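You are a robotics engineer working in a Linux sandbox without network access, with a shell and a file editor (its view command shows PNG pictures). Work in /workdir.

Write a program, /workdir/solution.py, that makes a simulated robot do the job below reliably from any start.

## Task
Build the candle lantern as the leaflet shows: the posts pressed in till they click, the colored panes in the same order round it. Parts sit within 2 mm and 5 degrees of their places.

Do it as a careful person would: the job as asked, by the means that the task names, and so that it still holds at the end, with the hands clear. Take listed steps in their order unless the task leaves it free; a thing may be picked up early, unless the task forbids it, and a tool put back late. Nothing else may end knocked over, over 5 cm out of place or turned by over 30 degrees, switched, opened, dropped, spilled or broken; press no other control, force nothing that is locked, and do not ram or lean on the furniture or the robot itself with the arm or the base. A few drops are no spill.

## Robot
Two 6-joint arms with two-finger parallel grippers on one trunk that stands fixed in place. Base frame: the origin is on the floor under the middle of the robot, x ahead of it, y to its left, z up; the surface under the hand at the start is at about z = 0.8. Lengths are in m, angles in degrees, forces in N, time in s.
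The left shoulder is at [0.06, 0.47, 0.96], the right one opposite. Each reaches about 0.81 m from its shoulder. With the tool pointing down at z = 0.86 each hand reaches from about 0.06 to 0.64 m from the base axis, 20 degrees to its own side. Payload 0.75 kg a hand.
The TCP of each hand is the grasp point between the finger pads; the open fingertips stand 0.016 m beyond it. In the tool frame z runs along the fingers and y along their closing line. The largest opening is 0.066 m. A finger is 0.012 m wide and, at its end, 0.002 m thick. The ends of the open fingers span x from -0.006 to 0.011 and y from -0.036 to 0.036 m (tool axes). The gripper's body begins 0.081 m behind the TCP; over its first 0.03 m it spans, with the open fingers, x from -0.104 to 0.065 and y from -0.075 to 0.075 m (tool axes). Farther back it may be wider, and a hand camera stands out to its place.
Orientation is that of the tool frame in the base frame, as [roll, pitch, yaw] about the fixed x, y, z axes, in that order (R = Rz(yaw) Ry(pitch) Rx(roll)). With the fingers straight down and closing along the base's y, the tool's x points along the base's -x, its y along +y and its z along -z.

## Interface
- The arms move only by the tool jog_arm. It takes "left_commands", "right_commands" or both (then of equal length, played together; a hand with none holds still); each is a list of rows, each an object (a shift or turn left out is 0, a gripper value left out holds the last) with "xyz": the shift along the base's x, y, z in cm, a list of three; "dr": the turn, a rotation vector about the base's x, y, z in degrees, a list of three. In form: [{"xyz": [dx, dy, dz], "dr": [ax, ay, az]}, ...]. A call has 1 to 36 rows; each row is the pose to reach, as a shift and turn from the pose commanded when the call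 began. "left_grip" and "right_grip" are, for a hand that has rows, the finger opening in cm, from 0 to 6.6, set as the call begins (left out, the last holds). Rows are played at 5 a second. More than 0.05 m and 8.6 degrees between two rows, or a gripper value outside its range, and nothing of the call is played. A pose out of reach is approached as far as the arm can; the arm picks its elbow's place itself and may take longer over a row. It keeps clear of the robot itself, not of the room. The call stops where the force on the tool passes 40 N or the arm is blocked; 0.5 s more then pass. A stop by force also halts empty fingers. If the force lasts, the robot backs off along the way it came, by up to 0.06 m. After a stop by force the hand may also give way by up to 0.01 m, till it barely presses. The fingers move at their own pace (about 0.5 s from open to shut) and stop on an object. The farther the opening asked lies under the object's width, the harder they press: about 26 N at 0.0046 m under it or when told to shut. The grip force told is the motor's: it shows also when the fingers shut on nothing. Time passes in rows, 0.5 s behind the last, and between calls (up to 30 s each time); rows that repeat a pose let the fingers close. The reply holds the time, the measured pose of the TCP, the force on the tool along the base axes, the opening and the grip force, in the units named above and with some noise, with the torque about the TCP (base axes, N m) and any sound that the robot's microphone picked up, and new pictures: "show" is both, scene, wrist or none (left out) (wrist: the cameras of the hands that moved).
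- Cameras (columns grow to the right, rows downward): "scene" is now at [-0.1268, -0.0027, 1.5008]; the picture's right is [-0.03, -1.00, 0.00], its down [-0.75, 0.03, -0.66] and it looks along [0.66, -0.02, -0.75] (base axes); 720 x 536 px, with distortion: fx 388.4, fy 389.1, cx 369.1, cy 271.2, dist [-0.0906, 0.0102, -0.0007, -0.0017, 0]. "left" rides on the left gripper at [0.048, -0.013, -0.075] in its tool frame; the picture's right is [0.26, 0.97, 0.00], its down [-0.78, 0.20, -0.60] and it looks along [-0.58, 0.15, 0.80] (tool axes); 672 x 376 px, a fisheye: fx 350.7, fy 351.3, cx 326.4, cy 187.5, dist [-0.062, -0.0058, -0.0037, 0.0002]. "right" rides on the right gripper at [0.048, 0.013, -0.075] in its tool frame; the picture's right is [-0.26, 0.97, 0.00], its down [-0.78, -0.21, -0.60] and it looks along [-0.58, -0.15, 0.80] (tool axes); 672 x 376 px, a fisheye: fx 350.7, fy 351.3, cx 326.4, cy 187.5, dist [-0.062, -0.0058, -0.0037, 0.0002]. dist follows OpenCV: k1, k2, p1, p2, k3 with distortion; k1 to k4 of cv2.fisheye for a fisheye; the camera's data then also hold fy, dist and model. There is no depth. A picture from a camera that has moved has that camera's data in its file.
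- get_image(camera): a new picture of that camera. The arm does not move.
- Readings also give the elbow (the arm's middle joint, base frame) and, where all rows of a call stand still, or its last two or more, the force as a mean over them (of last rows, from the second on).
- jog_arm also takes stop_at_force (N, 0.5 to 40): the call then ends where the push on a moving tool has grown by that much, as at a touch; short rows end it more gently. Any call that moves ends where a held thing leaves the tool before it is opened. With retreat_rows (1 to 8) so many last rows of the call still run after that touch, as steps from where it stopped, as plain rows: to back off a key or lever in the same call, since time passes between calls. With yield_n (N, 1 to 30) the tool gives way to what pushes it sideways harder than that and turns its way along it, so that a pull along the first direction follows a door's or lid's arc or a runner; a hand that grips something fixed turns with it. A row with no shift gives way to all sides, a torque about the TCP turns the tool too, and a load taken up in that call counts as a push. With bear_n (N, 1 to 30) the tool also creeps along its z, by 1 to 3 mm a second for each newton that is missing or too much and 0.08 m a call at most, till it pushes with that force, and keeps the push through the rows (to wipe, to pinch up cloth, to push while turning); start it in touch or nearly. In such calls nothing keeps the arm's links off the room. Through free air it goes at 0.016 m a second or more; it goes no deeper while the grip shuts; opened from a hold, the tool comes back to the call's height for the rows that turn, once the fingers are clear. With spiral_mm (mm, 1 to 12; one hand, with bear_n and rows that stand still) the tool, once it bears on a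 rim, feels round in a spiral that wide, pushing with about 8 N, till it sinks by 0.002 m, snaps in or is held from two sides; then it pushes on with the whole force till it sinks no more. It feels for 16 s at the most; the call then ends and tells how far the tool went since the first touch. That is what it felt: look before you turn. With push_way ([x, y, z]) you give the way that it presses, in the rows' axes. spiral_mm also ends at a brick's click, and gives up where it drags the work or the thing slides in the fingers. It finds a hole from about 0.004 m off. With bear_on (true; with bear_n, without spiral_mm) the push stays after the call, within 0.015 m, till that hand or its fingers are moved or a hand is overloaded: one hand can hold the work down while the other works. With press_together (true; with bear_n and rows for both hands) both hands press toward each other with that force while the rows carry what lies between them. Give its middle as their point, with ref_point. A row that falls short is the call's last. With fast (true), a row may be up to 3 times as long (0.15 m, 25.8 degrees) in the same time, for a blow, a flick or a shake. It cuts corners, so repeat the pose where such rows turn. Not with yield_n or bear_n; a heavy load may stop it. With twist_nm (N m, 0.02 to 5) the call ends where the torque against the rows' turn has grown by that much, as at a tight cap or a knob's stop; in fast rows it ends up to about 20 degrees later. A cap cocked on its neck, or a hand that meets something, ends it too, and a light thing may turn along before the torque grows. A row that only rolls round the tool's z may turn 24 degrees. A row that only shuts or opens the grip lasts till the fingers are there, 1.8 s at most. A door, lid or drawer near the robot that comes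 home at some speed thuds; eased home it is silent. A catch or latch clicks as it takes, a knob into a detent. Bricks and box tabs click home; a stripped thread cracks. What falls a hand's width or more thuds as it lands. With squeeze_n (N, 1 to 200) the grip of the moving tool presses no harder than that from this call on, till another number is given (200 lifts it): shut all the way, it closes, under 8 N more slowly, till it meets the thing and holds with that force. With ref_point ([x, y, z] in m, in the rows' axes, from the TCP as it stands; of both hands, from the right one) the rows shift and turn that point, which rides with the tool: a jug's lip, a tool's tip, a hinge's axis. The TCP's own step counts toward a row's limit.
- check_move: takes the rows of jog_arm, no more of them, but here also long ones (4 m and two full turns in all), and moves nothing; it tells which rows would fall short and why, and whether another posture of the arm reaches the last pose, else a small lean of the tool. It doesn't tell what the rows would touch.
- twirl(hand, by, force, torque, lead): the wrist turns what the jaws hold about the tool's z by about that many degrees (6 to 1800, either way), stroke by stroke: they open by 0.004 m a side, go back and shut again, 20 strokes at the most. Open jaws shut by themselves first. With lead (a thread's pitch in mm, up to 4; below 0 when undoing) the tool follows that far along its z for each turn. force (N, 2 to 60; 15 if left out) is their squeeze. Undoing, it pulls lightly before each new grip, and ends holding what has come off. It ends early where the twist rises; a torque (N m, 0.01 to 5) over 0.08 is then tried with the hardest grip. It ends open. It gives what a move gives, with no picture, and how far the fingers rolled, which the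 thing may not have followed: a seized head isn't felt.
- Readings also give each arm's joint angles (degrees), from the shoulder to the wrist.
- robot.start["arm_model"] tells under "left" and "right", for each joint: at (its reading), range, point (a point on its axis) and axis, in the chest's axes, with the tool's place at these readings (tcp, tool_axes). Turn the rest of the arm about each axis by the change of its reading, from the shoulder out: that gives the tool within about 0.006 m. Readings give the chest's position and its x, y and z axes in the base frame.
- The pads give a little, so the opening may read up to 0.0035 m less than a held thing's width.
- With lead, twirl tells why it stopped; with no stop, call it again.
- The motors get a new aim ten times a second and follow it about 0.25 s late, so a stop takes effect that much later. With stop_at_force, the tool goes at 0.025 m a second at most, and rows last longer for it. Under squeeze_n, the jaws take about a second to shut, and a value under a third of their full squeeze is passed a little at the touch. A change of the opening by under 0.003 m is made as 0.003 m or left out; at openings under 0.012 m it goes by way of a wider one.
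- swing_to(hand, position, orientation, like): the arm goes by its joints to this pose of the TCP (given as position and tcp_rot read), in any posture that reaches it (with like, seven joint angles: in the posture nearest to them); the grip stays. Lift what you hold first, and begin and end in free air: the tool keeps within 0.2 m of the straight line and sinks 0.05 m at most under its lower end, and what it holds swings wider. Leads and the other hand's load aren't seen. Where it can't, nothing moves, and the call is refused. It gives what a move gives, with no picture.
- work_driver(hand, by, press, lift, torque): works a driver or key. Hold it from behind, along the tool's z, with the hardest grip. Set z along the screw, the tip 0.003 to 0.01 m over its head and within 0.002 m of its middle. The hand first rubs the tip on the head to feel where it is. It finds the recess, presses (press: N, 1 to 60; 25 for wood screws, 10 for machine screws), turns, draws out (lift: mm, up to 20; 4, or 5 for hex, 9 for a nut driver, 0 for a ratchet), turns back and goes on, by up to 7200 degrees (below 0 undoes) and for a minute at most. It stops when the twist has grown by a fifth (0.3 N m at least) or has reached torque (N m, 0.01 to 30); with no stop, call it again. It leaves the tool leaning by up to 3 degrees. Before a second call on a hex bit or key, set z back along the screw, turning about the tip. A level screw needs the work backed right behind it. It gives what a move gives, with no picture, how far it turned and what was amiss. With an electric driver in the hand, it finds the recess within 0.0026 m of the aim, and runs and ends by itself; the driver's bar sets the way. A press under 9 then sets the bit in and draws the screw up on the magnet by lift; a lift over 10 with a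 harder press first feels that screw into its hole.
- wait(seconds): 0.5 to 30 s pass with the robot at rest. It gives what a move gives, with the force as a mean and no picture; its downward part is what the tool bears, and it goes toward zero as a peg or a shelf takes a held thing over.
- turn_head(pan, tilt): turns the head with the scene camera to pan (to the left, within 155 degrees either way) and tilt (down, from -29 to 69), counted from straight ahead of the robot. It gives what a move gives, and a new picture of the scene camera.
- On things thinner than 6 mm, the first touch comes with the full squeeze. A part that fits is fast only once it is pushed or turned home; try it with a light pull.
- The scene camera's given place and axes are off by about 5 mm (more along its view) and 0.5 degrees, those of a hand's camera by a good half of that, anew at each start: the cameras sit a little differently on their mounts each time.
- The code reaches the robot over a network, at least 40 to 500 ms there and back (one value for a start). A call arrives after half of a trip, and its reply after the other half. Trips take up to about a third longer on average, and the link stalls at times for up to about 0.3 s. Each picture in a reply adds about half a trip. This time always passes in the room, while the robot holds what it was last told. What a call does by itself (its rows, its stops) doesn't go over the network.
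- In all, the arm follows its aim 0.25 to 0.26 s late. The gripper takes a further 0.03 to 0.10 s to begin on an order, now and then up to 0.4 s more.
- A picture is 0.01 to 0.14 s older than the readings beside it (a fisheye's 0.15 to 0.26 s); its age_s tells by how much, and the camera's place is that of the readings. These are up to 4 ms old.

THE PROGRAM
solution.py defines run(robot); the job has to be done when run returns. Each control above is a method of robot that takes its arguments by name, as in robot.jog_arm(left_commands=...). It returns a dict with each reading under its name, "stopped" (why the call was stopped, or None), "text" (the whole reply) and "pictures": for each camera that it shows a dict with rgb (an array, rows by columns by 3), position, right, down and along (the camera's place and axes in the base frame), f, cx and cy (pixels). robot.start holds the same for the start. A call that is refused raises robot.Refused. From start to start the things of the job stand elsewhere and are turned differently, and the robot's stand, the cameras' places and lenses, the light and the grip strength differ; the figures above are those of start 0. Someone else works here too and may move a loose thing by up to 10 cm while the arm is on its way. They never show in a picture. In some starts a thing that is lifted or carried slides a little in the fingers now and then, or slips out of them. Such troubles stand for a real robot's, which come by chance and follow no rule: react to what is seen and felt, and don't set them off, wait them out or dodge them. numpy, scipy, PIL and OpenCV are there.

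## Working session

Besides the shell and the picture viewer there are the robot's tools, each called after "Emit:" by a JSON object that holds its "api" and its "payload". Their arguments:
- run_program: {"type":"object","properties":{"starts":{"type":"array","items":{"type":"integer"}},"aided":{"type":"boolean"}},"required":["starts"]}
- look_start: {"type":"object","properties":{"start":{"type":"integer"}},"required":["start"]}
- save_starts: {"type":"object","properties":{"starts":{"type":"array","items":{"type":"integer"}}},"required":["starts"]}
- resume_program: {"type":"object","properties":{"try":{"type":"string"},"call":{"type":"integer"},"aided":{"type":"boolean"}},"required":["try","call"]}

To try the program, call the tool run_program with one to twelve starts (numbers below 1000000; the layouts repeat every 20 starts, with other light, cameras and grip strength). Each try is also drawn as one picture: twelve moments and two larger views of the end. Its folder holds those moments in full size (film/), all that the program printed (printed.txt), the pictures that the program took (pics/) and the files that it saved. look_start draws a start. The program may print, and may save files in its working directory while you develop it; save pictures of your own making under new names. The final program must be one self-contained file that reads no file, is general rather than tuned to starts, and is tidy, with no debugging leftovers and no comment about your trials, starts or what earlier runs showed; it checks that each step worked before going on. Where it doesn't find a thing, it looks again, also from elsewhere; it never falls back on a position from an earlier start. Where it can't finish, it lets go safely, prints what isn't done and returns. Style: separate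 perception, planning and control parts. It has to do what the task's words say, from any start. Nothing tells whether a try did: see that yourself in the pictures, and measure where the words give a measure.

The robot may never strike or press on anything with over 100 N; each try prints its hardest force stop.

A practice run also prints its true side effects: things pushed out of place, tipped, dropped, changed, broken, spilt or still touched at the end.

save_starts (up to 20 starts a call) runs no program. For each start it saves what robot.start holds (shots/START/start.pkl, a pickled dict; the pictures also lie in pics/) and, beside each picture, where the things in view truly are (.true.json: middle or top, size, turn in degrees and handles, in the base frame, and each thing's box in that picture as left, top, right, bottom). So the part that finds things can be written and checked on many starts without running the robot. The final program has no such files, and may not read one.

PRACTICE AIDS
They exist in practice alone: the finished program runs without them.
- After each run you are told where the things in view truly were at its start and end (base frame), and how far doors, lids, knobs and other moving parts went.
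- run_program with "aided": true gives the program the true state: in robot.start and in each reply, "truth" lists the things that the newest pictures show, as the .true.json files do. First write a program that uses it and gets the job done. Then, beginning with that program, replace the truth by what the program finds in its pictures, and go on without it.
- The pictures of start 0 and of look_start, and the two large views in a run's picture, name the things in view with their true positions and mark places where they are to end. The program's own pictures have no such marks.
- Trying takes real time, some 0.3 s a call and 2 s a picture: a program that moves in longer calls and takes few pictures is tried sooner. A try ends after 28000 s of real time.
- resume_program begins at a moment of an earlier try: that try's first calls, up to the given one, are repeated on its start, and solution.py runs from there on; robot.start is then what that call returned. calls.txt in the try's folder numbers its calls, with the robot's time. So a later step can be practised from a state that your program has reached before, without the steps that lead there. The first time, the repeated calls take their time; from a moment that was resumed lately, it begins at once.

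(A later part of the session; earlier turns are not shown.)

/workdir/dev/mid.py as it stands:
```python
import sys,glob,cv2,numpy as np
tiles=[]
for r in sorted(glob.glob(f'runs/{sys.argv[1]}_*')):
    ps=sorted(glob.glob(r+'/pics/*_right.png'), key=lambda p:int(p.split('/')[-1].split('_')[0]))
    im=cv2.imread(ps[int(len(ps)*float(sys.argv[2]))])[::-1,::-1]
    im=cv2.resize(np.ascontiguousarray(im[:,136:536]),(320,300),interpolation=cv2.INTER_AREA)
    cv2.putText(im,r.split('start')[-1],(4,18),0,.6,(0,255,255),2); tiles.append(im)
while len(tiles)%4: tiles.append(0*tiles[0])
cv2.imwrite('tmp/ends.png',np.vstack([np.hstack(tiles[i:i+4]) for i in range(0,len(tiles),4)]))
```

Emit:
{"api": "run_program", "payload": {"starts": [124,125,126,127,128,129,130,131,132,133,134,135]}}

```text
start 124: the program ran to its end; ended at 1114 s after 583 calls; force stops 0; side effects: none; picture: runs/047_start124/film.png
truly, at the start (base frame, m): lantern plinth middle [0.345, 0.08, 0.809], turned -114.0 degrees; votive candle middle [0.369, 0.306, 0.832], turned -104.0 degrees; blue pane middle [0.357, -0.27, 0.857], turned -89.0 degrees; pink pane middle [0.457, -0.269, 0.857], turned -89.0 degrees; yellow pane middle [0.307, -0.271, 0.857], turned -89.0 degrees; green pane middle [0.407, -0.269, 0.857], turned -89.0 degrees; lantern top middle [0.323, -0.105, 0.836], turned 135.0 degrees; grooved post middle [0.427, 0.495, 0.87], turned -91.0 degrees; grooved post middle [0.425, 0.425, 0.87], turned -91.0 degrees; grooved post middle [0.424, 0.355, 0.87], turned -91.0 degrees; grooved post middle [0.422, 0.285, 0.87], turned -91.0 degrees; pane board middle [0.381, -0.205, 0.81], turned -89.0 degrees; self-inking stamp middle [0.55, 0.22, 0.835], turned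 -90.0 degrees; open ink pad middle [0.555, 0.11, 0.807], turned -90.0 degrees; post board middle [0.369, 0.391, 0.81], turned -91.0 degrees; rubber stamp middle [0.55, 0.3, 0.834], turned -90.0 degrees
truly, at the end (base frame, m): lantern plinth middle [0.356, 0.045, 0.809], turned -19.0 degrees; blue pane middle [0.401, 0.03, 0.867], turned -109.0 degrees; pink pane middle [0.371, 0.091, 0.867], turned 161.0 degrees; yellow pane middle [0.34, 0.0, 0.867], turned -19.0 degrees; green pane middle [0.31, 0.061, 0.867], turned -109.0 degrees; lantern top middle [0.357, 0.045, 0.947], turned 71.0 degrees; grooved post middle [0.386, -0.016, 0.869], turned -18.0 degrees; grooved post middle [0.295, 0.015, 0.869], turned -18.0 degrees; grooved post middle [0.416, 0.075, 0.869], turned -18.0 degrees; grooved post middle [0.326, 0.106, 0.869], turned -19.0 degrees; post board middle [0.368, 0.391, 0.81], turned -91.0 degrees; gift tag middle [0.57, 0.535, 0.8], turned -95.0 degrees; gift tag middle [0.58, 0.615, 0.8], turned -84.0 degrees; paper creaser middle [0.574, 0.465, 0.803], turned -86.0 degrees; card blank middle [0.57, 0.755, 0.8], turned -94.0 degrees; rubber stamp middle [0.55, 0.38, 0.834], turned -90.0 degrees
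truly, parts that move: calculator zero key slides from 0 (shut) to 2 (open) mm: -0 at the start, -0 to -0 on the way, -0 at the end
While fitting the blue pane: the blue pane is not where it was.
The lantern is built.

start 125: the program ran to its end; ended at 1003 s after 481 calls; force stops 0; side effects: none; picture: runs/047_start125/film.png
truly, at the start (base frame, m): lantern plinth middle [0.325, 0.027, 0.809], turned 176.0 degrees; votive candle middle [0.291, 0.442, 0.832], turned -27.0 degrees; blue pane middle [0.337, -0.339, 0.857], turned -95.0 degrees; pink pane middle [0.437, -0.348, 0.857], turned -95.0 degrees; yellow pane middle [0.288, -0.334, 0.857], turned -95.0 degrees; green pane middle [0.387, -0.343, 0.857], turned -95.0 degrees; lantern top middle [0.398, -0.142, 0.836], turned 87.0 degrees; grooved post middle [0.411, 0.45, 0.87], turned -89.0 degrees; grooved post middle [0.412, 0.38, 0.87], turned -89.0 degrees; grooved post middle [0.412, 0.31, 0.87], turned -89.0 degrees; grooved post middle [0.413, 0.24, 0.87], turned -89.0 degrees; self-inking stamp middle [0.55, 0.17, 0.835], turned -90.0 degrees; pane board middle [0.369, -0.276, 0.81], turned -95.0 degrees; open ink pad middle [0.555, 0.06, 0.807], turned -90.0 degrees; post board middle [0.357, 0.344, 0.81], turned -89.0 degrees; rubber stamp middle [0.55, 0.25, 0.834], turned -90.0 degrees
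truly, at the end (base frame, m): lantern plinth middle [0.327, -0.005, 0.809], turned -168.0 degrees; blue pane middle [0.28, -0.014, 0.867], turned 102.0 degrees; pink pane middle [0.337, -0.052, 0.867], turned 12.0 degrees; yellow pane middle [0.317, 0.042, 0.867], turned 12.0 degrees; green pane middle [0.374, 0.005, 0.867], turned -78.0 degrees; lantern top middle [0.327, -0.005, 0.947], turned 102.0 degrees; grooved post middle [0.29, -0.062, 0.869], turned -79.0 degrees; grooved post middle [0.27, 0.032, 0.869], turned -78.0 degrees; grooved post middle [0.384, -0.042, 0.869], turned 102.0 degrees; grooved post middle [0.364, 0.052, 0.869], turned -78.0 degrees; post board middle [0.357, 0.344, 0.81], turned -89.0 degrees; gift tag middle [0.58, 0.565, 0.8], turned -84.0 degrees; card blank middle [0.57, 0.705, 0.8], turned -94.0 degrees; gift tag middle [0.57, 0.485, 0.8], turned -95.0 degrees; pane board middle [0.364, -0.276, 0.81], turned -96.0 degrees; paper creaser middle [0.574, 0.415, 0.803], turned -86.0 degrees
The lantern is built.

start 126: the program ran to its end; ended at 1112 s after 523 calls; force stops 0; side effects: none; picture: runs/047_start126/film.png
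truly, at the start (base frame, m): lantern plinth middle [0.465, -0.051, 0.809], turned -168.0 degrees; votive candle middle [0.413, 0.131, 0.832], turned -179.0 degrees; blue pane middle [0.452, -0.414, 0.857], turned -93.0 degrees; pink pane middle [0.552, -0.42, 0.857], turned -93.0 degrees; yellow pane middle [0.402, -0.411, 0.857], turned -93.0 degrees; green pane middle [0.502, -0.417, 0.857], turned -93.0 degrees; lantern top middle [0.506, -0.252, 0.836], turned -64.0 degrees; grooved post middle [0.539, 0.339, 0.87], turned -90.0 degrees; grooved post middle [0.539, 0.269, 0.87], turned -90.0 degrees; grooved post middle [0.539, 0.199, 0.87], turned -90.0 degrees; grooved post middle [0.539, 0.129, 0.87], turned -90.0 degrees; pane board middle [0.48, -0.351, 0.81], turned -93.0 degrees; card blank middle [0.67, 0.605, 0.8], turned -94.0 degrees; booklet middle [0.69, 0.765, 0.801], turned -87.0 degrees; gift tag middle [0.68, 0.465, 0.8], turned -84.0 degrees
truly, at the end (base frame, m): lantern plinth middle [0.439, -0.104, 0.809], turned 2.0 degrees; blue pane middle [0.437, -0.056, 0.867], turned -178.0 degrees; pink pane middle [0.391, -0.105, 0.867], turned -88.0 degrees; yellow pane middle [0.487, -0.103, 0.867], turned -88.0 degrees; green pane middle [0.44, -0.152, 0.867], turned -178.0 degrees; lantern top middle [0.439, -0.104, 0.947], turned -178.0 degrees; grooved post middle [0.389, -0.058, 0.869], turned 93.0 degrees; grooved post middle [0.485, -0.055, 0.869], turned 93.0 degrees; grooved post middle [0.392, -0.154, 0.869], turned 2.0 degrees; grooved post middle [0.488, -0.151, 0.869], turned 3.0 degrees; pane board middle [0.477, -0.351, 0.81], turned -94.0 degrees
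truly, parts that move: calculator three key slides from 0 (shut) to 2 (open) mm: -0 at the start, -0 to -0 on the way, -0 at the end; calculator zero key slides from 0 (shut) to 2 (open) mm: -0 at the start, -0 to -0 on the way, -0 at the end
The lantern is built.

start 127: the program ran to its end; ended at 1197 s after 539 calls; force stops 0; side effects: none; picture: runs/047_start127/film.png
truly, at the start (base frame, m): lantern plinth middle [0.455, -0.069, 0.809], turned 14.0 degrees; votive candle middle [0.396, 0.137, 0.832], turned 32.0 degrees; blue pane middle [0.448, -0.445, 0.857], turned -88.0 degrees; pink pane middle [0.548, -0.441, 0.857], turned -88.0 degrees; yellow pane middle [0.398, -0.446, 0.857], turned -88.0 degrees; green pane middle [0.498, -0.443, 0.857], turned -88.0 degrees; lantern top middle [0.468, -0.297, 0.836], turned -88.0 degrees; grooved post middle [0.538, 0.328, 0.87], turned -91.0 degrees; grooved post middle [0.537, 0.258, 0.87], turned -91.0 degrees; grooved post middle [0.537, 0.188, 0.87], turned -91.0 degrees; grooved post middle [0.536, 0.118, 0.87], turned -91.0 degrees; card blank middle [0.67, 0.605, 0.8], turned -94.0 degrees; pane board middle [0.471, -0.379, 0.81], turned -88.0 degrees; booklet middle [0.69, 0.765, 0.801], turned -87.0 degrees; gift tag middle [0.68, 0.465, 0.8], turned -84.0 degrees; gift tag middle [0.67, 0.385, 0.8], turned -95.0 degrees
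truly, at the end (base frame, m): lantern plinth middle [0.436, -0.135, 0.809], turned 178.0 degrees; blue pane middle [0.485, -0.136, 0.867], turned -92.0 degrees; pink pane middle [0.439, -0.087, 0.867], turned 178.0 degrees; yellow pane middle [0.435, -0.184, 0.867], turned 178.0 degrees; green pane middle [0.388, -0.133, 0.867], turned 88.0 degrees; lantern top middle [0.436, -0.136, 0.947], turned 88.0 degrees; grooved post middle [0.39, -0.086, 0.869], turned 178.0 degrees; grooved post middle [0.486, -0.089, 0.869], turned -92.0 degrees; grooved post middle [0.387, -0.182, 0.869], turned 88.0 degrees; grooved post middle [0.482, -0.185, 0.869], turned -3.0 degrees; pane board middle [0.47, -0.379, 0.81], turned -88.0 degrees
truly, parts that move: calculator three key slides from 0 (shut) to 2 (open) mm: -0 at the start, -0 to -0 on the way, -0 at the end; calculator six key slides from 0 (shut) to 2 (open) mm: -0 at the start, -0 to -0 on the way, -0 at the end; calculator two key slides from 0 (shut) to 2 (open) mm: -0 at the start, -0 to -0 on the way, -0 at the end; calculator zero key slides from 0 (shut) to 2 (open) mm: -0 at the start, -0 to -0 on the way, -0 at the end
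The lantern is built.

start 128: the program ran to its end; ended at 1087 s after 499 calls; force stops 0; side effects: none; picture: runs/047_start128/film.png
truly, at the start (base frame, m): lantern plinth middle [0.382, 0.096, 0.809], turned 109.0 degrees; votive candle middle [0.313, 0.435, 0.832], turned -24.0 degrees; blue pane middle [0.338, -0.246, 0.857], turned -92.0 degrees; pink pane middle [0.438, -0.25, 0.857], turned -92.0 degrees; yellow pane middle [0.288, -0.245, 0.857], turned -92.0 degrees; green pane middle [0.388, -0.248, 0.857], turned -92.0 degrees; lantern top middle [0.369, -0.101, 0.836], turned -92.0 degrees; grooved post middle [0.431, 0.534, 0.87], turned -93.0 degrees; grooved post middle [0.428, 0.464, 0.87], turned -93.0 degrees; grooved post middle [0.424, 0.394, 0.87], turned -93.0 degrees; grooved post middle [0.421, 0.324, 0.87], turned -93.0 degrees; pane board middle [0.366, -0.183, 0.81], turned -92.0 degrees; leaflet middle [0.596, -0.143, 0.933], turned -91.0 degrees; self-inking stamp middle [0.55, 0.27, 0.835], turned -90.0 degrees; open ink pad middle [0.555, 0.16, 0.807], turned -90.0 degrees; post board middle [0.371, 0.432, 0.81], turned -93.0 degrees
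truly, at the end (base frame, m): lantern plinth middle [0.326, 0.053, 0.809], turned 173.0 degrees; blue pane middle [0.321, 0.006, 0.867], turned -7.0 degrees; pink pane middle [0.375, 0.048, 0.867], turned -97.0 degrees; yellow pane middle [0.279, 0.059, 0.867], turned 83.0 degrees; green pane middle [0.332, 0.101, 0.867], turned -7.0 degrees; lantern top middle [0.326, 0.053, 0.947], turned 173.0 degrees; grooved post middle [0.369, 0.0, 0.869], turned -6.0 degrees; grooved post middle [0.273, 0.011, 0.869], turned -6.0 degrees; grooved post middle [0.38, 0.095, 0.869], turned 174.0 degrees; grooved post middle [0.284, 0.106, 0.869], turned -7.0 degrees; post board middle [0.37, 0.432, 0.81], turned -93.0 degrees; gift tag middle [0.57, 0.585, 0.8], turned -95.0 degrees; paper creaser middle [0.574, 0.515, 0.803], turned -86.0 degrees; rubber stamp middle [0.55, 0.43, 0.834], turned -90.0 degrees; gift tag middle [0.58, 0.665, 0.8], turned -84.0 degrees; card blank middle [0.57, 0.805, 0.8], turned -94.0 degrees
The lantern is built.

start 129: the program ran to its end; ended at 991 s after 464 calls; force stops 0; side effects: none; picture: runs/047_start129/film.png
truly, at the start (base frame, m): lantern plinth middle [0.412, -0.011, 0.809], turned 107.0 degrees; votive candle middle [0.448, 0.425, 0.829], turned 81.0 degrees; blue pane middle [0.389, -0.425, 0.857], turned -90.0 degrees; pink pane middle [0.489, -0.425, 0.857], turned -90.0 degrees; yellow pane middle [0.339, -0.425, 0.857], turned -90.0 degrees; green pane middle [0.439, -0.425, 0.857], turned -90.0 degrees; lantern top middle [0.443, -0.221, 0.836], turned 166.0 degrees; grooved post middle [0.469, 0.356, 0.87], turned -88.0 degrees; grooved post middle [0.472, 0.286, 0.87], turned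 -88.0 degrees; grooved post middle [0.474, 0.216, 0.87], turned -88.0 degrees; grooved post middle [0.477, 0.146, 0.87], turned -88.0 degrees; card blank middle [0.62, 0.655, 0.8], turned -94.0 degrees; pane board middle [0.414, -0.36, 0.81], turned -90.0 degrees; gift tag middle [0.63, 0.515, 0.8], turned -84.0 degrees; booklet middle [0.64, 0.815, 0.801], turned -87.0 degrees; gift tag middle [0.62, 0.435, 0.8], turned -95.0 degrees
truly, at the end (base frame, m): lantern plinth middle [0.373, -0.073, 0.809], turned 93.0 degrees; blue pane middle [0.42, -0.07, 0.867], turned -87.0 degrees; pink pane middle [0.369, -0.025, 0.867], turned -177.0 degrees; yellow pane middle [0.376, -0.12, 0.867], turned -177.0 degrees; green pane middle [0.325, -0.076, 0.867], turned -87.0 degrees; lantern top middle [0.372, -0.074, 0.947], turned -87.0 degrees; grooved post middle [0.322, -0.027, 0.869], turned -176.0 degrees; grooved post middle [0.418, -0.022, 0.869], turned -176.0 degrees; grooved post middle [0.328, -0.123, 0.869], turned -86.0 degrees; grooved post middle [0.423, -0.118, 0.869], turned 95.0 degrees; pane board middle [0.413, -0.36, 0.81], turned -90.0 degrees; card blank middle [0.62, 0.655, 0.8], turned -94.0 degrees; gift tag middle [0.63, 0.515, 0.8], turned -84.0 degrees
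truly, parts that move: calculator plus key slides from 0 (shut) to 2 (open) mm: -0 at the start, -0 to -0 on the way, -0 at the end; calculator times key slides from 0 (shut) to 2 (open) mm: -0 at the start, -0 to -0 on the way, -0 at the end; calculator three key slides from 0 (shut) to 2 (open) mm: -0 at the start, -0 to -0 on the way, -0 at the end; calculator zero key slides from 0 (shut) to 2 (open) mm: -0 at the start, -0 to -0 on the way, -0 at the end; calculator equals key slides from 0 (shut) to 2 (open) mm: -0 at the start, -0 to -0 on the way, -0 at the end
The lantern is built.

start 130: the program ran to its end; ended at 1165 s after 514 calls; force stops 0; side effects: none; picture: runs/047_start130/film.png
truly, at the start (base frame, m): lantern plinth middle [0.491, 0.028, 0.809], turned 167.0 degrees; votive candle middle [0.645, 0.41, 0.831], turned -149.0 degrees; blue pane middle [0.506, -0.366, 0.857], turned -92.0 degrees; pink pane middle [0.606, -0.37, 0.857], turned -92.0 degrees; yellow pane middle [0.456, -0.365, 0.857], turned -92.0 degrees; green pane middle [0.556, -0.368, 0.857], turned -92.0 degrees; lantern top middle [0.527, -0.169, 0.836], turned -104.0 degrees; grooved post middle [0.585, 0.415, 0.87], turned -90.0 degrees; grooved post middle [0.585, 0.345, 0.87], turned -90.0 degrees; grooved post middle [0.585, 0.275, 0.87], turned -90.0 degrees; grooved post middle [0.585, 0.205, 0.87], turned -90.0 degrees; card blank middle [0.72, 0.705, 0.8], turned -94.0 degrees; booklet middle [0.74, 0.865, 0.801], turned -87.0 degrees; gift tag middle [0.73, 0.565, 0.8], turned -84.0 degrees
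truly, at the end (base frame, m): lantern plinth middle [0.493, -0.025, 0.809], turned 83.0 degrees; blue pane middle [0.487, -0.073, 0.867], turned -7.0 degrees; pink pane middle [0.541, -0.03, 0.867], turned -96.0 degrees; yellow pane middle [0.446, -0.019, 0.867], turned -97.0 degrees; green pane middle [0.499, 0.023, 0.867], turned -7.0 degrees; lantern top middle [0.492, -0.026, 0.947], turned 173.0 degrees; grooved post middle [0.44, -0.067, 0.869], turned -6.0 degrees; grooved post middle [0.451, 0.028, 0.869], turned -7.0 degrees; grooved post middle [0.535, -0.078, 0.869], turned 172.0 degrees; grooved post middle [0.546, 0.017, 0.869], turned -98.0 degrees
truly, parts that move: calculator two key slides from 0 (shut) to 2 (open) mm: -0 at the start, -0 to -0 on the way, -0 at the end; calculator zero key slides from 0 (shut) to 2 (open) mm: -0 at the start, -0 to -0 on the way, -0 at the end
The lantern is built.

start 131: the program ran to its end; ended at 1234 s after 484 calls; force stops 0; side effects: none; picture: runs/047_start131/film.png
truly, at the start (base frame, m): lantern plinth middle [0.355, -0.042, 0.809], turned -101.0 degrees; votive candle middle [0.314, 0.208, 0.832], turned 125.0 degrees; blue pane middle [0.353, -0.391, 0.857], turned -93.0 degrees; pink pane middle [0.452, -0.397, 0.857], turned -93.0 degrees; yellow pane middle [0.303, -0.388, 0.857], turned -93.0 degrees; green pane middle [0.403, -0.394, 0.857], turned -93.0 degrees; lantern top middle [0.306, -0.25, 0.836], turned 93.0 degrees; grooved post middle [0.435, 0.326, 0.87], turned -90.0 degrees; grooved post middle [0.435, 0.256, 0.87], turned -90.0 degrees; grooved post middle [0.435, 0.186, 0.87], turned -90.0 degrees; grooved post middle [0.434, 0.116,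 0.87], turned -90.0 degrees; pane board middle [0.381, -0.328, 0.81], turned -93.0 degrees; leaflet middle [0.608, -0.29, 0.933], turned -90.0 degrees; post board middle [0.38, 0.222, 0.81], turned -90.0 degrees; self-inking stamp middle [0.55, 0.12, 0.835], turned -90.0 degrees; open ink pad middle [0.555, 0.01, 0.807], turned -90.0 degrees
truly, at the end (base frame, m): lantern plinth middle [0.338, -0.077, 0.809], turned -93.0 degrees; blue pane middle [0.341, -0.029, 0.867], turned -3.0 degrees; pink pane middle [0.29, -0.074, 0.867], turned 88.0 degrees; yellow pane middle [0.386, -0.079, 0.867], turned 87.0 degrees; green pane middle [0.335, -0.125, 0.867], turned 177.0 degrees; lantern top middle [0.337, -0.077, 0.947], turned -2.0 degrees; grooved post middle [0.292, -0.027, 0.869], turned 177.0 degrees; grooved post middle [0.388, -0.031, 0.869], turned 178.0 degrees; grooved post middle [0.288, -0.123, 0.869], turned 88.0 degrees; grooved post middle [0.384, -0.127, 0.869], turned 88.0 degrees; card blank middle [0.57, 0.655, 0.8], turned -94.0 degrees; pane board middle [0.378, -0.328, 0.81], turned -94.0 degrees; gift tag middle [0.58, 0.515, 0.8], turned -84.0 degrees; gift tag middle [0.57, 0.435, 0.8], turned -95.0 degrees; paper creaser middle [0.574, 0.365, 0.803], turned -86.0 degrees
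truly, parts that move: calculator equals key slides from 0 (shut) to 2 (open) mm: -0 at the start, -0 to -0 on the way, -0 at the end; calculator plus key slides from 0 (shut) to 2 (open) mm: -0 at the start, -0 to -0 on the way, -0 at the end; calculator three key slides from 0 (shut) to 2 (open) mm: -0 at the start, -0 to -0 on the way, -0 at the end
The lantern is built.

start 132: the program ran to its end; ended at 1220 s after 564 calls; force stops 0; side effects: none; picture: runs/047_start132/film.png
truly, at the start (base frame, m): lantern plinth middle [0.346, 0.075, 0.809], turned -56.0 degrees; votive candle middle [0.523, 0.437, 0.819], turned 98.0 degrees; blue pane middle [0.352, -0.277, 0.857], turned -93.0 degrees; pink pane middle [0.452, -0.283, 0.857], turned -93.0 degrees; yellow pane middle [0.302, -0.275, 0.857], turned -93.0 degrees; green pane middle [0.402, -0.28, 0.857], turned -93.0 degrees; lantern top middle [0.306, -0.144, 0.836], turned 79.0 degrees; grooved post middle [0.435, 0.465, 0.87], turned -91.0 degrees; grooved post middle [0.434, 0.395, 0.87], turned -91.0 degrees; grooved post middle [0.433, 0.325, 0.87], turned -91.0 degrees; grooved post middle [0.432, 0.255, 0.87], turned -91.0 degrees; pane board middle [0.38, -0.214, 0.81], turned -93.0 degrees; leaflet middle [0.608, -0.19, 0.933], turned -90.0 degrees; post board middle [0.378, 0.36, 0.81], turned -91.0 degrees; self-inking stamp middle [0.55, 0.22, 0.835], turned -90.0 degrees; open ink pad middle [0.555, 0.11, 0.807], turned -90.0 degrees
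truly, at the end (base frame, m): lantern plinth middle [0.346, 0.036, 0.809], turned -77.0 degrees; blue pane middle [0.335, 0.083, 0.867], turned 13.0 degrees; pink pane middle [0.299, 0.025, 0.867], turned 103.0 degrees; yellow pane middle [0.392, 0.047, 0.867], turned 103.0 degrees; green pane middle [0.357, -0.01, 0.867], turned -167.0 degrees; lantern top middle [0.346, 0.037, 0.947], turned 12.0 degrees; grooved post middle [0.31, -0.021, 0.869], turned -77.0 degrees; grooved post middle [0.288, 0.073, 0.869], turned -78.0 degrees; grooved post middle [0.403, 0.0, 0.869], turned -77.0 degrees; grooved post middle [0.382, 0.094, 0.869], turned -77.0 degrees; post board middle [0.377, 0.361, 0.81], turned -91.0 degrees; gift tag middle [0.57, 0.535, 0.8], turned -95.0 degrees; gift tag middle [0.58, 0.615, 0.8], turned -84.0 degrees; paper creaser middle [0.575, 0.468, 0.803], turned -90.0 degrees; card blank middle [0.57, 0.755, 0.8], turned -94.0 degrees; rubber stamp middle [0.55, 0.38, 0.834], turned -90.0 degrees
The lantern is built.

start 133: the program ran to its end; ended at 1043 s after 476 calls; force stops 0; side effects: none; picture: runs/047_start133/film.png
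truly, at the start (base frame, m): lantern plinth middle [0.435, -0.005, 0.809], turned -20.0 degrees; votive candle middle [0.481, 0.228, 0.832], turned 147.0 degrees; blue pane middle [0.451, -0.341, 0.857], turned -87.0 degrees; pink pane middle [0.551, -0.336, 0.857], turned -87.0 degrees; yellow pane middle [0.401, -0.344, 0.857], turned -87.0 degrees; green pane middle [0.501, -0.339, 0.857], turned -87.0 degrees; lantern top middle [0.504, -0.197, 0.836], turned 15.0 degrees; grooved post middle [0.516, 0.431, 0.87], turned -86.0 degrees; grooved post middle [0.521, 0.361, 0.87], turned -86.0 degrees; grooved post middle [0.526, 0.292, 0.87], turned -86.0 degrees; grooved post middle [0.531, 0.222, 0.87], turned -86.0 degrees; pane board middle [0.472, -0.275, 0.81], turned -87.0 degrees; card blank middle [0.67, 0.705, 0.8], turned -94.0 degrees; gift tag middle [0.68, 0.565, 0.8], turned -84.0 degrees; gift tag middle [0.67, 0.485, 0.8], turned -95.0 degrees; post board middle [0.469, 0.323, 0.81], turned -86.0 degrees
truly, at the end (base frame, m): lantern plinth middle [0.427, -0.036, 0.809], turned 5.0 degrees; blue pane middle [0.476, -0.032, 0.867], turned -85.0 degrees; pink pane middle [0.424, 0.012, 0.867], turned -175.0 degrees; yellow pane middle [0.431, -0.084, 0.867], turned -175.0 degrees; green pane middle [0.38, -0.04, 0.867], turned -85.0 degrees; lantern top middle [0.428, -0.035, 0.947], turned 95.0 degrees; grooved post middle [0.479, -0.08, 0.869], turned -175.0 degrees; grooved post middle [0.383, -0.088, 0.869], turned 95.0 degrees; grooved post middle [0.471, 0.016, 0.869], turned 4.0 degrees; grooved post middle [0.376, 0.008, 0.869], turned 5.0 degrees; post board middle [0.467, 0.323, 0.81], turned -86.0 degrees
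truly, parts that move: calculator six key slides from 0 (shut) to 2 (open) mm: -0 at the start, -0 to -0 on the way, -0 at the end; calculator two key slides from 0 (shut) to 2 (open) mm: -0 at the start, -0 to -0 on the way, -0 at the end; calculator zero key slides from 0 (shut) to 2 (open) mm: -0 at the start, -0 to -0 on the way, -0 at the end
The lantern is built.

start 134: the program ran to its end; ended at 942 s after 482 calls; force stops 0; side effects: none; picture: runs/047_start134/film.png
truly, at the start (base frame, m): lantern plinth middle [0.443, -0.063, 0.809], turned 122.0 degrees; votive candle middle [0.469, 0.328, 0.832], turned -109.0 degrees; blue pane middle [0.455, -0.435, 0.857], turned -90.0 degrees; pink pane middle [0.555, -0.435, 0.857], turned -90.0 degrees; yellow pane middle [0.405, -0.435, 0.857], turned -90.0 degrees; green pane middle [0.505, -0.435, 0.857], turned -90.0 degrees; lantern top middle [0.4, -0.237, 0.836], turned 5.0 degrees; grooved post middle [0.536, 0.312, 0.87], turned -90.0 degrees; grooved post middle [0.536, 0.242, 0.87], turned -90.0 degrees; grooved post middle [0.536, 0.172, 0.87], turned -90.0 degrees; grooved post middle [0.536, 0.102, 0.87], turned -90.0 degrees; pane board middle [0.48, -0.37, 0.81], turned -90.0 degrees; leaflet middle [0.708, -0.34, 0.933], turned -90.0 degrees; card blank middle [0.67, 0.605, 0.8], turned -94.0 degrees; booklet middle [0.69, 0.765, 0.801], turned -87.0 degrees; gift tag middle [0.68, 0.465, 0.8], turned -84.0 degrees
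truly, at the end (base frame, m): lantern plinth middle [0.439, -0.098, 0.809], turned -88.0 degrees; blue pane middle [0.44, -0.146, 0.867], turned -178.0 degrees; pink pane middle [0.487, -0.096, 0.867], turned -88.0 degrees; yellow pane middle [0.392, -0.098, 0.867], turned 92.0 degrees; green pane middle [0.437, -0.05, 0.867], turned -178.0 degrees; lantern top middle [0.439, -0.098, 0.947], turned 2.0 degrees; grooved post middle [0.39, -0.051, 0.869], turned -178.0 degrees; grooved post middle [0.486, -0.048, 0.869], turned 91.0 degrees; grooved post middle [0.393, -0.147, 0.869], turned 0.0 degrees; grooved post middle [0.489, -0.144, 0.869], turned 2.0 degrees; pane board middle [0.479, -0.37, 0.81], turned -90.0 degrees
The lantern is built.

start 135: the program ran to its end; ended at 998 s after 502 calls; force stops 0; side effects: none; picture: runs/047_start135/film.png
truly, at the start (base frame, m): lantern plinth middle [0.424, 0.091, 0.809], turned -33.0 degrees; votive candle middle [0.379, 0.397, 0.832], turned -40.0 degrees; blue pane middle [0.389, -0.29, 0.857], turned -93.0 degrees; pink pane middle [0.489, -0.295, 0.857], turned -93.0 degrees; yellow pane middle [0.339, -0.287, 0.857], turned -93.0 degrees; green pane middle [0.439, -0.292, 0.857], turned -93.0 degrees; lantern top middle [0.459, -0.097, 0.836], turned -107.0 degrees; grooved post middle [0.454, 0.484, 0.87], turned -90.0 degrees; grooved post middle [0.454, 0.414, 0.87], turned -90.0 degrees; grooved post middle [0.455, 0.344, 0.87], turned -90.0 degrees; grooved post middle [0.455, 0.274, 0.87], turned -90.0 degrees; pane board middle [0.417, -0.226, 0.81], turned -93.0 degrees; self-inking stamp middle [0.6, 0.22, 0.835], turned -90.0 degrees; post board middle [0.399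, 0.379, 0.81], turned -90.0 degrees; open ink pad middle [0.605, 0.11, 0.807], turned -90.0 degrees; rubber stamp middle [0.6, 0.3, 0.834], turned -90.0 degrees
truly, at the end (base frame, m): lantern plinth middle [0.367, 0.055, 0.809], turned -89.0 degrees; blue pane middle [0.416, 0.056, 0.867], turned -89.0 degrees; pink pane middle [0.367, 0.103, 0.867], turned -179.0 degrees; yellow pane middle [0.368, 0.007, 0.867], turned 1.0 degrees; green pane middle [0.319, 0.055, 0.867], turned -89.0 degrees; lantern top middle [0.367, 0.055, 0.947], turned -89.0 degrees; grooved post middle [0.32, 0.006, 0.869], turned 179.0 degrees; grooved post middle [0.319, 0.102, 0.869], turned -89.0 degrees; grooved post middle [0.416, 0.007, 0.869], turned -89.0 degrees; grooved post middle [0.415, 0.103, 0.869], turned -89.0 degrees; post board middle [0.399, 0.379, 0.81], turned -90.0 degrees; gift tag middle [0.62, 0.535, 0.8], turned -95.0 degrees; gift tag middle [0.63, 0.615, 0.8], turned -84.0 degrees; paper creaser middle [0.624, 0.465, 0.803], turned -86.0 degrees
truly, parts that move: calculator two key slides from 0 (shut) to 2 (open) mm: -0 at the start, -0 to -0 on the way, -0 at the end; calculator equals key slides from 0 (shut) to 2 (open) mm: -0 at the start, -0 to -0 on the way, -0 at the end
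The lantern is built.
```

```bash
cd /workdir; python3 dev/mid.py 047 0.25; ls runs/047_start124/pics | grep "scene.png"; python3 - <<'EOF'
import glob,cv2,numpy as np
def hand(p):
    im=cv2.imread(p)[::-1,::-1]; im=cv2.resize(np.ascontiguousarray(im),(426,240),interpolation=cv2.INTER_AREA); cv2.putText(im,p.split('/')[-1],(4,18),0,.5,(0,255,255),1); return im
def scene(p):
    im=cv2.imread(p)[170:400,190:600]; im=cv2.resize(im,(426,240),interpolation=cv2.INTER_CUBIC); cv2.putText(im,p.split('/')[-1],(4,18),0,.5,(0,255,255),1); return im
ps=sorted(glob.glob('runs/047_start124/pics/*.png'))
k=[i for i,p in enumerate(ps) if 'scene' in p][-1]
row=np.hstack([hand(ps[k-1]),scene(ps[k]),hand([p for p in ps[k+1:] if 'right' in p][2])])
top=cv2.resize(cv2.imread('tmp/ends.png'),(1278,760),interpolation=cv2.INTER_AREA)
cv2.imwrite('tmp/a.png',np.vstack([top,row]))
EOF
```

```text
000_scene.png
008_scene.png
437_scene.png
```

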